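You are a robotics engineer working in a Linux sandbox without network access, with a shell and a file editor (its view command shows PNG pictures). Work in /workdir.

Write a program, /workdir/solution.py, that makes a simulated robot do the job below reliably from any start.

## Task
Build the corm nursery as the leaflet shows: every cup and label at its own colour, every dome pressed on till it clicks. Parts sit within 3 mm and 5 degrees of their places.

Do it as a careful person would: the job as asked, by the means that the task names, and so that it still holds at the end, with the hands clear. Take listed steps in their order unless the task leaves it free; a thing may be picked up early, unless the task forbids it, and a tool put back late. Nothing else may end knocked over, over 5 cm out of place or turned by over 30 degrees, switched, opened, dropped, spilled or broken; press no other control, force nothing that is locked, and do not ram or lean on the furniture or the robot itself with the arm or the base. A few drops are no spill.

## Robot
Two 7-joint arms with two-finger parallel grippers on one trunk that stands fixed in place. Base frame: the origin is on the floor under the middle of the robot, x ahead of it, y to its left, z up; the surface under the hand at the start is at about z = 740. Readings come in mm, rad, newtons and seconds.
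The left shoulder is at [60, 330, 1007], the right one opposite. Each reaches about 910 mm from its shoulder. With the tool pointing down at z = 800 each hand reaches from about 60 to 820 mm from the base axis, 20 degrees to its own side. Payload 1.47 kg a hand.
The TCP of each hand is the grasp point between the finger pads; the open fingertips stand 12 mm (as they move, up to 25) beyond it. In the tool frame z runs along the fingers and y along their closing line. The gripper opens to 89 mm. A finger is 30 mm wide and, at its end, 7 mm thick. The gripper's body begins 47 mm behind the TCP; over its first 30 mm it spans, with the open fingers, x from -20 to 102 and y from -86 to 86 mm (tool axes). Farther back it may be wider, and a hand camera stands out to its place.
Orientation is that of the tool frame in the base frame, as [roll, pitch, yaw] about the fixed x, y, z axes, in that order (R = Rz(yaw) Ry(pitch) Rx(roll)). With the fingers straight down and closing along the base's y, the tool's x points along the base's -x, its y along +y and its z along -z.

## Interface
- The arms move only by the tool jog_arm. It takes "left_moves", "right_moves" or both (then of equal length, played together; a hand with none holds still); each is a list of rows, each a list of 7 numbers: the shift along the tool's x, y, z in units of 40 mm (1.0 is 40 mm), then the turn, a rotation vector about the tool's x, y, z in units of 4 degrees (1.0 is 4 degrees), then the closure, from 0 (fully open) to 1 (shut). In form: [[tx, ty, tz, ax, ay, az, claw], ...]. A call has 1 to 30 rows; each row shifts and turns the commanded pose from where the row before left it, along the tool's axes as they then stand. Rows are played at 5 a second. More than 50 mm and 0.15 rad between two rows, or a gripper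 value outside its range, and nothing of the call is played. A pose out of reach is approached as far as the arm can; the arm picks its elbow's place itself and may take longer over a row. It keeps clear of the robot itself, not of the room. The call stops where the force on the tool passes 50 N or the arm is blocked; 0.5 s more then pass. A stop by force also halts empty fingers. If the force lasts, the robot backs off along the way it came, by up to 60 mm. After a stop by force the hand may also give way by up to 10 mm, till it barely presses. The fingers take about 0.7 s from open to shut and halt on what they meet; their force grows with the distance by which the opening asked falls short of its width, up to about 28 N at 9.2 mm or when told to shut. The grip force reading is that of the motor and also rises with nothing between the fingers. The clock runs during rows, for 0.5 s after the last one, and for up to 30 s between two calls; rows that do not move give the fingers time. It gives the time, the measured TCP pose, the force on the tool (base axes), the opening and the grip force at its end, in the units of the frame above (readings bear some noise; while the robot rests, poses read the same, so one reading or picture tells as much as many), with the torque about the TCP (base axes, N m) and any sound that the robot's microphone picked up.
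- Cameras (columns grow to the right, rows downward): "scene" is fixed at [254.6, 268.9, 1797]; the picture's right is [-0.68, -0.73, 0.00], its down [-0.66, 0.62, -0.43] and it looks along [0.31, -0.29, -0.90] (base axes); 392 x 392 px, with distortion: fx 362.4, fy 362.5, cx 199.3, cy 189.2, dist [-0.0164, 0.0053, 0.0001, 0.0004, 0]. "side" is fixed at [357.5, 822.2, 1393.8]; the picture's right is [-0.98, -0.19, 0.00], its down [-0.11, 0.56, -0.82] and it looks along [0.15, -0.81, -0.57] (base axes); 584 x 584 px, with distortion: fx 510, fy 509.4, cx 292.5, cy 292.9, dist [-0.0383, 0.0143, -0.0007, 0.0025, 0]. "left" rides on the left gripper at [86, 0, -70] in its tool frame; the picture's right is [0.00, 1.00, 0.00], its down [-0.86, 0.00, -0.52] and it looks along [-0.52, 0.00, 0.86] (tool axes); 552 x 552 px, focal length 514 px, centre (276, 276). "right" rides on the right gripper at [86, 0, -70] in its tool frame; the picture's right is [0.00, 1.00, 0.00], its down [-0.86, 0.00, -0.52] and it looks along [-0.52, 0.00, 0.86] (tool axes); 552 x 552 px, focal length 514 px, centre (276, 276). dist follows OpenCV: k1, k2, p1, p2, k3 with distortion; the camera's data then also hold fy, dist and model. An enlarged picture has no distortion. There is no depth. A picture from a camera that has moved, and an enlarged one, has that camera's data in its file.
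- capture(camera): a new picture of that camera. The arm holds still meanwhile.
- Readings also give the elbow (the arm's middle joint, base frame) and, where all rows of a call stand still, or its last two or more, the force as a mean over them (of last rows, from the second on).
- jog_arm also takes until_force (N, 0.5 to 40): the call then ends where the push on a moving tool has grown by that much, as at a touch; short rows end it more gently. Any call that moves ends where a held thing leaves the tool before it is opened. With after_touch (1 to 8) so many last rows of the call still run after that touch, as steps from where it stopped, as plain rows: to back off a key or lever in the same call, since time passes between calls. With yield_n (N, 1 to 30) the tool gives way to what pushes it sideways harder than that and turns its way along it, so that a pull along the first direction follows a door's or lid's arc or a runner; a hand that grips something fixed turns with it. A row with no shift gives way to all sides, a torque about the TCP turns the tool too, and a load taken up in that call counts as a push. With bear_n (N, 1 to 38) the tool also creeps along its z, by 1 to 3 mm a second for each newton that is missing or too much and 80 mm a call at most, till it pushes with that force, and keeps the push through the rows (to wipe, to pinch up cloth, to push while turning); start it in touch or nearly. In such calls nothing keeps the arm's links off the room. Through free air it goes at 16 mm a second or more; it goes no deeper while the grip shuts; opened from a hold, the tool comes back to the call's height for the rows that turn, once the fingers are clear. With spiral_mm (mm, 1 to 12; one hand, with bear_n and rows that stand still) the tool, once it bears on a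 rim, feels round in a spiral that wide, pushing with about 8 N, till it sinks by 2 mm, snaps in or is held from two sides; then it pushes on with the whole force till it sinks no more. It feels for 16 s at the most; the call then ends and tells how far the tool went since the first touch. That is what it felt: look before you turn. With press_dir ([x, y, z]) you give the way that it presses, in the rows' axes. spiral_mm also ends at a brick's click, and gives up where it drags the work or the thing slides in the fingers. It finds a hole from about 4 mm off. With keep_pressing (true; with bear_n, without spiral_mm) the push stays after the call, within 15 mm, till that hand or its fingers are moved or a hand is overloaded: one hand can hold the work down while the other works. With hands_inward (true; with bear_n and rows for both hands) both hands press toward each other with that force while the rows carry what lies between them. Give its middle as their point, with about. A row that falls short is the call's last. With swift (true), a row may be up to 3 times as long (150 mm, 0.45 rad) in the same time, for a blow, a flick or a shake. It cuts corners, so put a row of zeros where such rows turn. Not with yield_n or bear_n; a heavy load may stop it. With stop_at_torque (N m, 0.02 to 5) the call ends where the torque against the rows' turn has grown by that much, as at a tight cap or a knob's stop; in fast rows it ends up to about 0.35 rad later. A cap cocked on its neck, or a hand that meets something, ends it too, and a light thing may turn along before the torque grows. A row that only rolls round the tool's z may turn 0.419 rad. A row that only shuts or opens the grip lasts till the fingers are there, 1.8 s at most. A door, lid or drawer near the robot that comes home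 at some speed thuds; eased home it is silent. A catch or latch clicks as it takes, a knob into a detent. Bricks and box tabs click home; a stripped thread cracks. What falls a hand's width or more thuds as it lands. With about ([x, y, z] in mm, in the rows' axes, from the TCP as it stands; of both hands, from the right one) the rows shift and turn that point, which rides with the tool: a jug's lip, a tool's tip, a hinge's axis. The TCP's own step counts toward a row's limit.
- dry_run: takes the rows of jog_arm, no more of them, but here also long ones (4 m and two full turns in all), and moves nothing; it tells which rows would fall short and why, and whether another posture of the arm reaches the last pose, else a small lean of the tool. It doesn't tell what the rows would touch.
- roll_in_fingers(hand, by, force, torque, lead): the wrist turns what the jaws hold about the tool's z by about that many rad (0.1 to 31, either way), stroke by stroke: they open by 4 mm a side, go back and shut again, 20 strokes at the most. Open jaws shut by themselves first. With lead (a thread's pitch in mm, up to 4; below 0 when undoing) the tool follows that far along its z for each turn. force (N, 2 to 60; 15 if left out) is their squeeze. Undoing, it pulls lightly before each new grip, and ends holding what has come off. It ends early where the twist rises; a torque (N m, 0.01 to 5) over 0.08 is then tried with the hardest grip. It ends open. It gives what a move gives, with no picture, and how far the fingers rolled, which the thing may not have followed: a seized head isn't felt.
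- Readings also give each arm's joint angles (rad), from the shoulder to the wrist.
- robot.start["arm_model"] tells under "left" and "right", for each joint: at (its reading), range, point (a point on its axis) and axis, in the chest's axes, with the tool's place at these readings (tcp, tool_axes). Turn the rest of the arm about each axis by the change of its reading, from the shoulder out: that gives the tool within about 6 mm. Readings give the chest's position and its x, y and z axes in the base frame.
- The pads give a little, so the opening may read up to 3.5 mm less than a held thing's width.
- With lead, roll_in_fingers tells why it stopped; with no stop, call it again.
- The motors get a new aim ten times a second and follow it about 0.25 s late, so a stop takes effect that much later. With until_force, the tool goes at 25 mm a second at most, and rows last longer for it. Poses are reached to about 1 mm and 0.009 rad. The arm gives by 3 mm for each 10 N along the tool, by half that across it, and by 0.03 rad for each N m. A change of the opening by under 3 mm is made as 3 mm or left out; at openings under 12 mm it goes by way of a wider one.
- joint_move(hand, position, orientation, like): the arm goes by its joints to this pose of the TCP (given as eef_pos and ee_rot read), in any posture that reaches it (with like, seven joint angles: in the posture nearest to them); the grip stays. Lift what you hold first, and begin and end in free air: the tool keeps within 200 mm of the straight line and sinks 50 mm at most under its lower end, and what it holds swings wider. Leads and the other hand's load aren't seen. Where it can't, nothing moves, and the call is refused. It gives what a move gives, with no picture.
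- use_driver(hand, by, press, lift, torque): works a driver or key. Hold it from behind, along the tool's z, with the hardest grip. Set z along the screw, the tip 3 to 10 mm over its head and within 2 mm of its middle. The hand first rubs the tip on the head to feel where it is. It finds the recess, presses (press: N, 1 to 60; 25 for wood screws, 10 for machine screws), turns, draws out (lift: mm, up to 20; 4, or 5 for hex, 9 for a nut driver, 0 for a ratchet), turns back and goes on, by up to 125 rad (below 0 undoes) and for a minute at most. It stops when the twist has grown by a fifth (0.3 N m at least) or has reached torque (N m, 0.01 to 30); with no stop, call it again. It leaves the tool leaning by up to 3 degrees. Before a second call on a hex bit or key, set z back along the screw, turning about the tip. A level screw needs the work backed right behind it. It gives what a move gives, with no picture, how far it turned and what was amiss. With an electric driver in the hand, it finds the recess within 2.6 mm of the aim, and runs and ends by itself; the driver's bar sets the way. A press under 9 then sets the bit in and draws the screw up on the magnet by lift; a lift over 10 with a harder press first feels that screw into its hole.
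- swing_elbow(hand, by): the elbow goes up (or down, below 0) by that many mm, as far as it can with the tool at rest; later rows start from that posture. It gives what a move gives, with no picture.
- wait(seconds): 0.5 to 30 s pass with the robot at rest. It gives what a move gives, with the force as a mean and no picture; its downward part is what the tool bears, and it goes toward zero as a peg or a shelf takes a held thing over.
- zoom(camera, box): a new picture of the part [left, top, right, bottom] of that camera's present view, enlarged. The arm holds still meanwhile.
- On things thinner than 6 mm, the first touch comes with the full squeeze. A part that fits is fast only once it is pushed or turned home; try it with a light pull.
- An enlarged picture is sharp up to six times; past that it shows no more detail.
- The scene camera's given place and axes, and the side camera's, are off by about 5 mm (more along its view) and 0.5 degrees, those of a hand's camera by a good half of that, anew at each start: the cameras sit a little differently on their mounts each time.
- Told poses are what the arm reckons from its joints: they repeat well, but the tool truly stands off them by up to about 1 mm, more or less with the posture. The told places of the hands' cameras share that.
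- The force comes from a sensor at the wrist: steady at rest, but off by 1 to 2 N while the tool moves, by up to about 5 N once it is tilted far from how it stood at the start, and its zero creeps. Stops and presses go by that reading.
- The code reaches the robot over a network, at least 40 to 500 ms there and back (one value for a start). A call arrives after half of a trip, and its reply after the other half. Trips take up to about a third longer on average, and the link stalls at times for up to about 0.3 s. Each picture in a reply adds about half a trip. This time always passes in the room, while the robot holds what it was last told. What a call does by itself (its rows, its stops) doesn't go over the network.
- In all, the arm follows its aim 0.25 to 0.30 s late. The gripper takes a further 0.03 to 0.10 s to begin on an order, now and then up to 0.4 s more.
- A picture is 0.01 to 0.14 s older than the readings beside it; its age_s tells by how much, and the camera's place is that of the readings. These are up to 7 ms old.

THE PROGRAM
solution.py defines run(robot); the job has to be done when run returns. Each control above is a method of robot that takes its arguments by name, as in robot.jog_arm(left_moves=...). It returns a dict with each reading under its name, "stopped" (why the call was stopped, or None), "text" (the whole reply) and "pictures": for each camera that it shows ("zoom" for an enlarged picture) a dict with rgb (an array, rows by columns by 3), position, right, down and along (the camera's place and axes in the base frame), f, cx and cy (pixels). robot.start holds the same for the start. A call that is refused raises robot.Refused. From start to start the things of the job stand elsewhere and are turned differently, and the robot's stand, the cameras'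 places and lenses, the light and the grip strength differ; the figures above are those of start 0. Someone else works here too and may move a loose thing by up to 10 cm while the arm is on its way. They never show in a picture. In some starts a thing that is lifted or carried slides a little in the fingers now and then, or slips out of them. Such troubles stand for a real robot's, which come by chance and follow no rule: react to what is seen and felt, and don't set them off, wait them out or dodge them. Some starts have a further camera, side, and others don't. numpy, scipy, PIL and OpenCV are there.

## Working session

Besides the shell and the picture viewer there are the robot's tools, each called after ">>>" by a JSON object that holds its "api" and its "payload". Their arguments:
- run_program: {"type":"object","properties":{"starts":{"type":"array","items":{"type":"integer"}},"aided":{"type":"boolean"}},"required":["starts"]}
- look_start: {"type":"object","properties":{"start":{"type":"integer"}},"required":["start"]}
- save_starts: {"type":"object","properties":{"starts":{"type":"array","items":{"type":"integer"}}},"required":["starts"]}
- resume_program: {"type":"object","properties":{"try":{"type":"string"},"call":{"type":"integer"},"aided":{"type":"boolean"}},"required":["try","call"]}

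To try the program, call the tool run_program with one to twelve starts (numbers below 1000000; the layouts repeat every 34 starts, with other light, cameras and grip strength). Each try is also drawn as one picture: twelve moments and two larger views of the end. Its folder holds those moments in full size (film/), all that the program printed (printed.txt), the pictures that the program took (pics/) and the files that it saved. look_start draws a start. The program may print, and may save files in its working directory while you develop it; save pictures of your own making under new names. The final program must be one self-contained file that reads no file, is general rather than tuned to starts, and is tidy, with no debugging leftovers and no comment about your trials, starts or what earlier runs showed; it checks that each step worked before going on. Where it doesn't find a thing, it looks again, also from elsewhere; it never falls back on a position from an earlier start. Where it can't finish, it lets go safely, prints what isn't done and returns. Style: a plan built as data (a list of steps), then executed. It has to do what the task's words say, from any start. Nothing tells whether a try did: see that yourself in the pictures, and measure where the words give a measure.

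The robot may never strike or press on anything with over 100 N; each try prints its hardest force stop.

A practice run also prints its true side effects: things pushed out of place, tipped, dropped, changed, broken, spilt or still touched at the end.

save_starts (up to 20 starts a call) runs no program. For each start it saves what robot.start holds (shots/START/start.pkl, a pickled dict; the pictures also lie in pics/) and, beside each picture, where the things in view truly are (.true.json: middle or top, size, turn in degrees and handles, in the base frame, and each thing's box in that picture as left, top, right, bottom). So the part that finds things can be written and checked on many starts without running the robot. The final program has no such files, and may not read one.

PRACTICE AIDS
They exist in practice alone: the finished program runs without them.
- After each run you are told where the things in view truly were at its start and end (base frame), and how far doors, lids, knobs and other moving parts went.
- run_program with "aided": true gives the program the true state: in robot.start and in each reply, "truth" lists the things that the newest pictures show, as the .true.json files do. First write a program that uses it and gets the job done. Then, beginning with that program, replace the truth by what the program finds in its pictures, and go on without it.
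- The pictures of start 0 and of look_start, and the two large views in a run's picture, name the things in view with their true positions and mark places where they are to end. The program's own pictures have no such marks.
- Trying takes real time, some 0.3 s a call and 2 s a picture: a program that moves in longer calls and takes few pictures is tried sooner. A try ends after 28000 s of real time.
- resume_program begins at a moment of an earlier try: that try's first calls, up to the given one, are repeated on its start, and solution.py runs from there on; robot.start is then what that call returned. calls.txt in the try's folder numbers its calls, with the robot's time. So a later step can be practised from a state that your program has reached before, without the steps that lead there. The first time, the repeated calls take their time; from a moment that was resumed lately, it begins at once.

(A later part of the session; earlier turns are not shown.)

View /workdir/tmp/a.png

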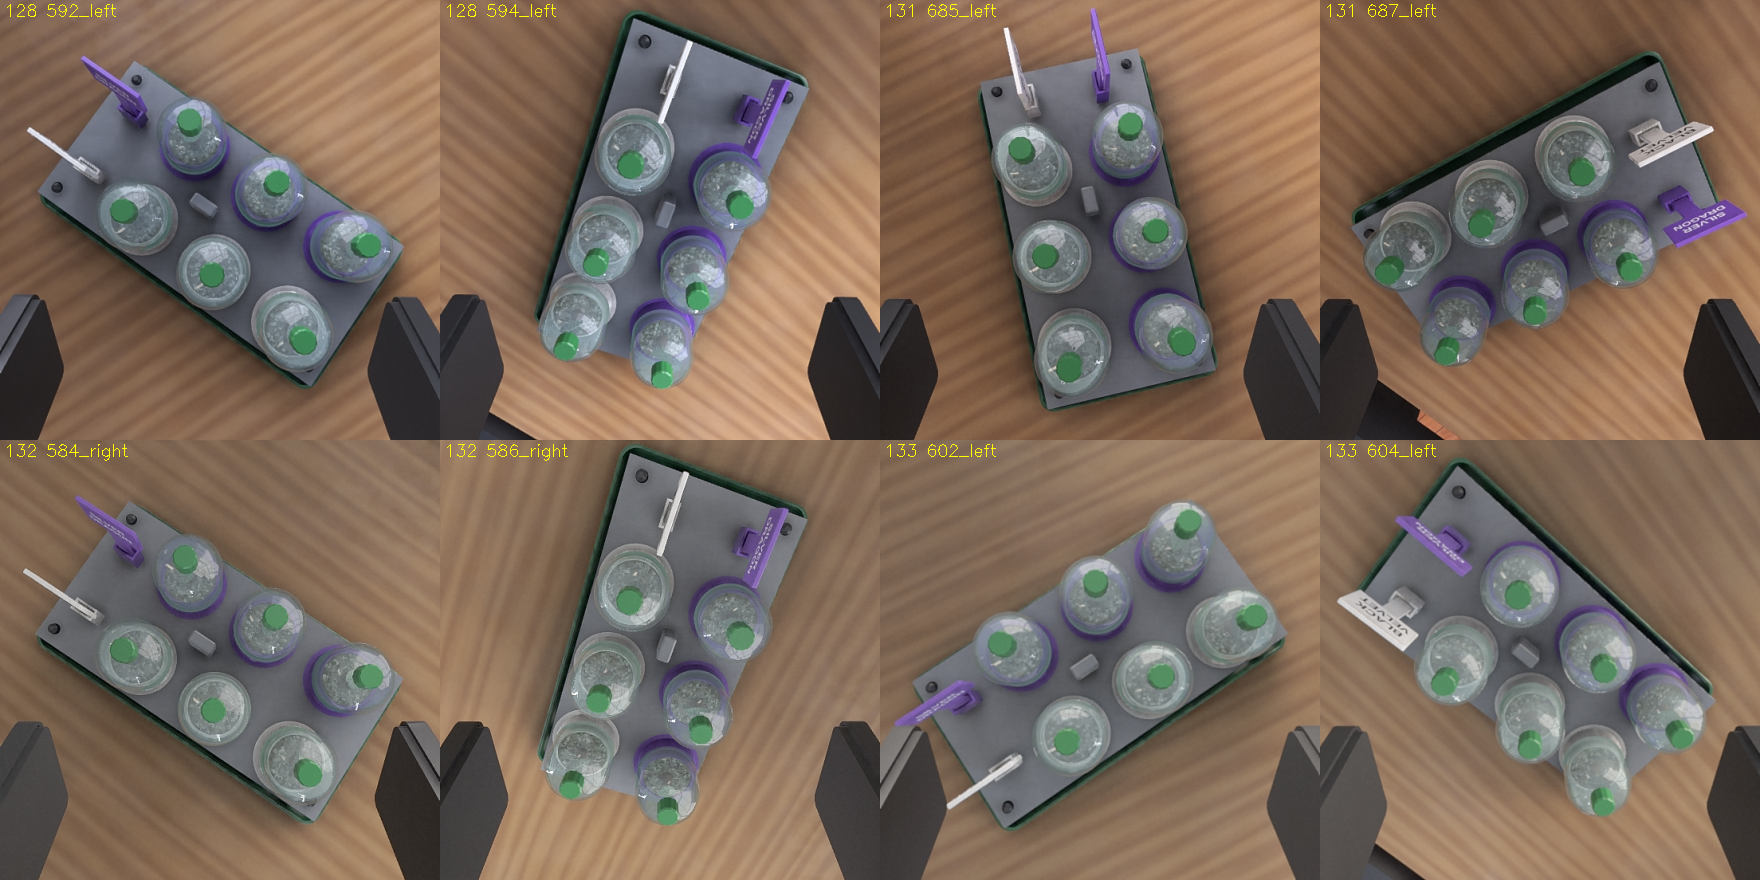

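View /workdir/runs/060_start125/film.png

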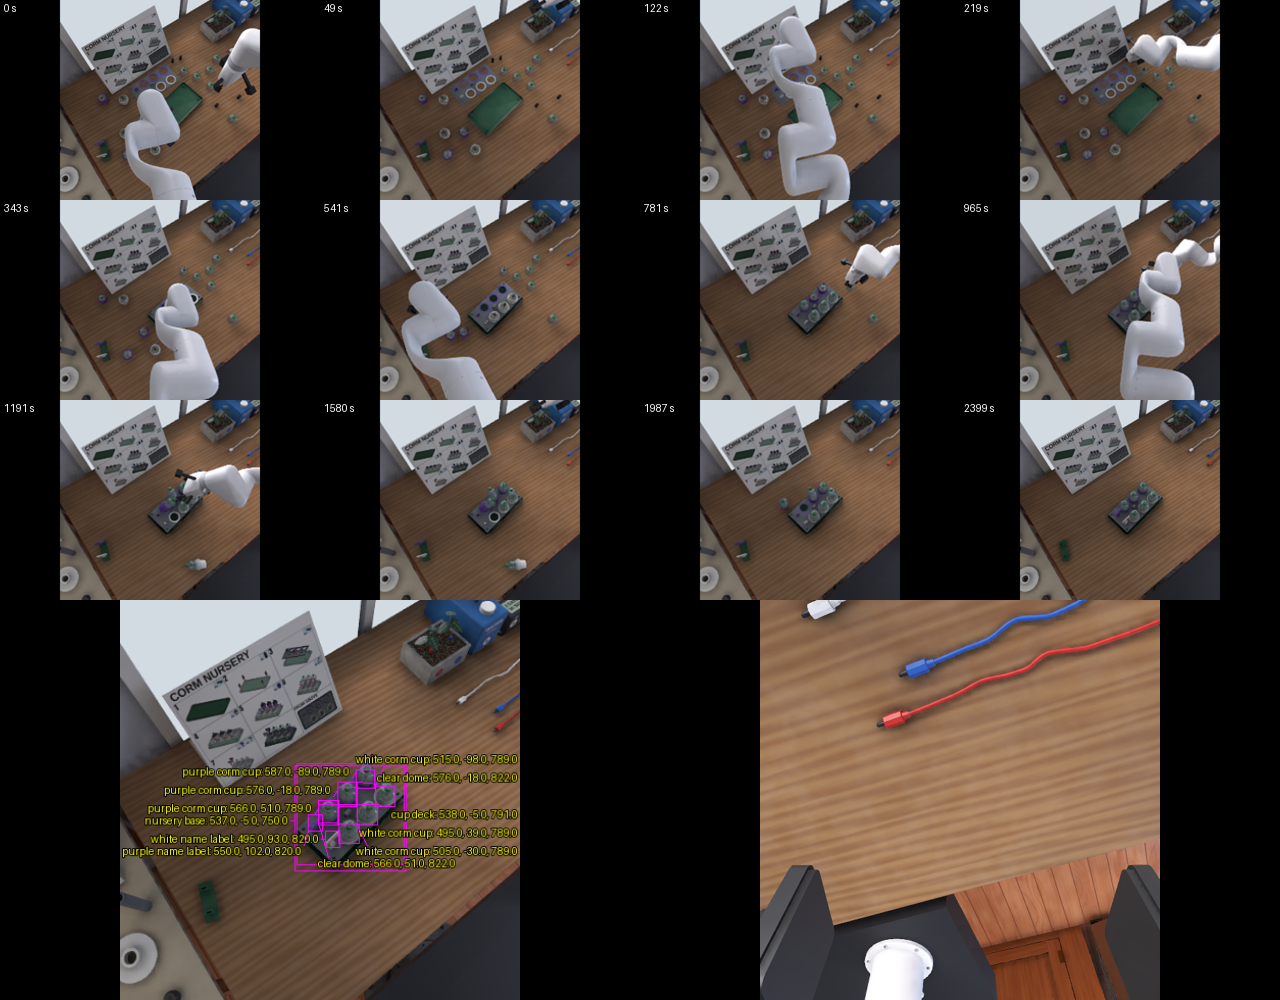

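```bash
cd /workdir && cmp solution.py tmp/final_c.py && echo same && python -m py_compile solution.py && echo compiles && wc -l solution.py
```

```text
same
compiles
2070 solution.py
```

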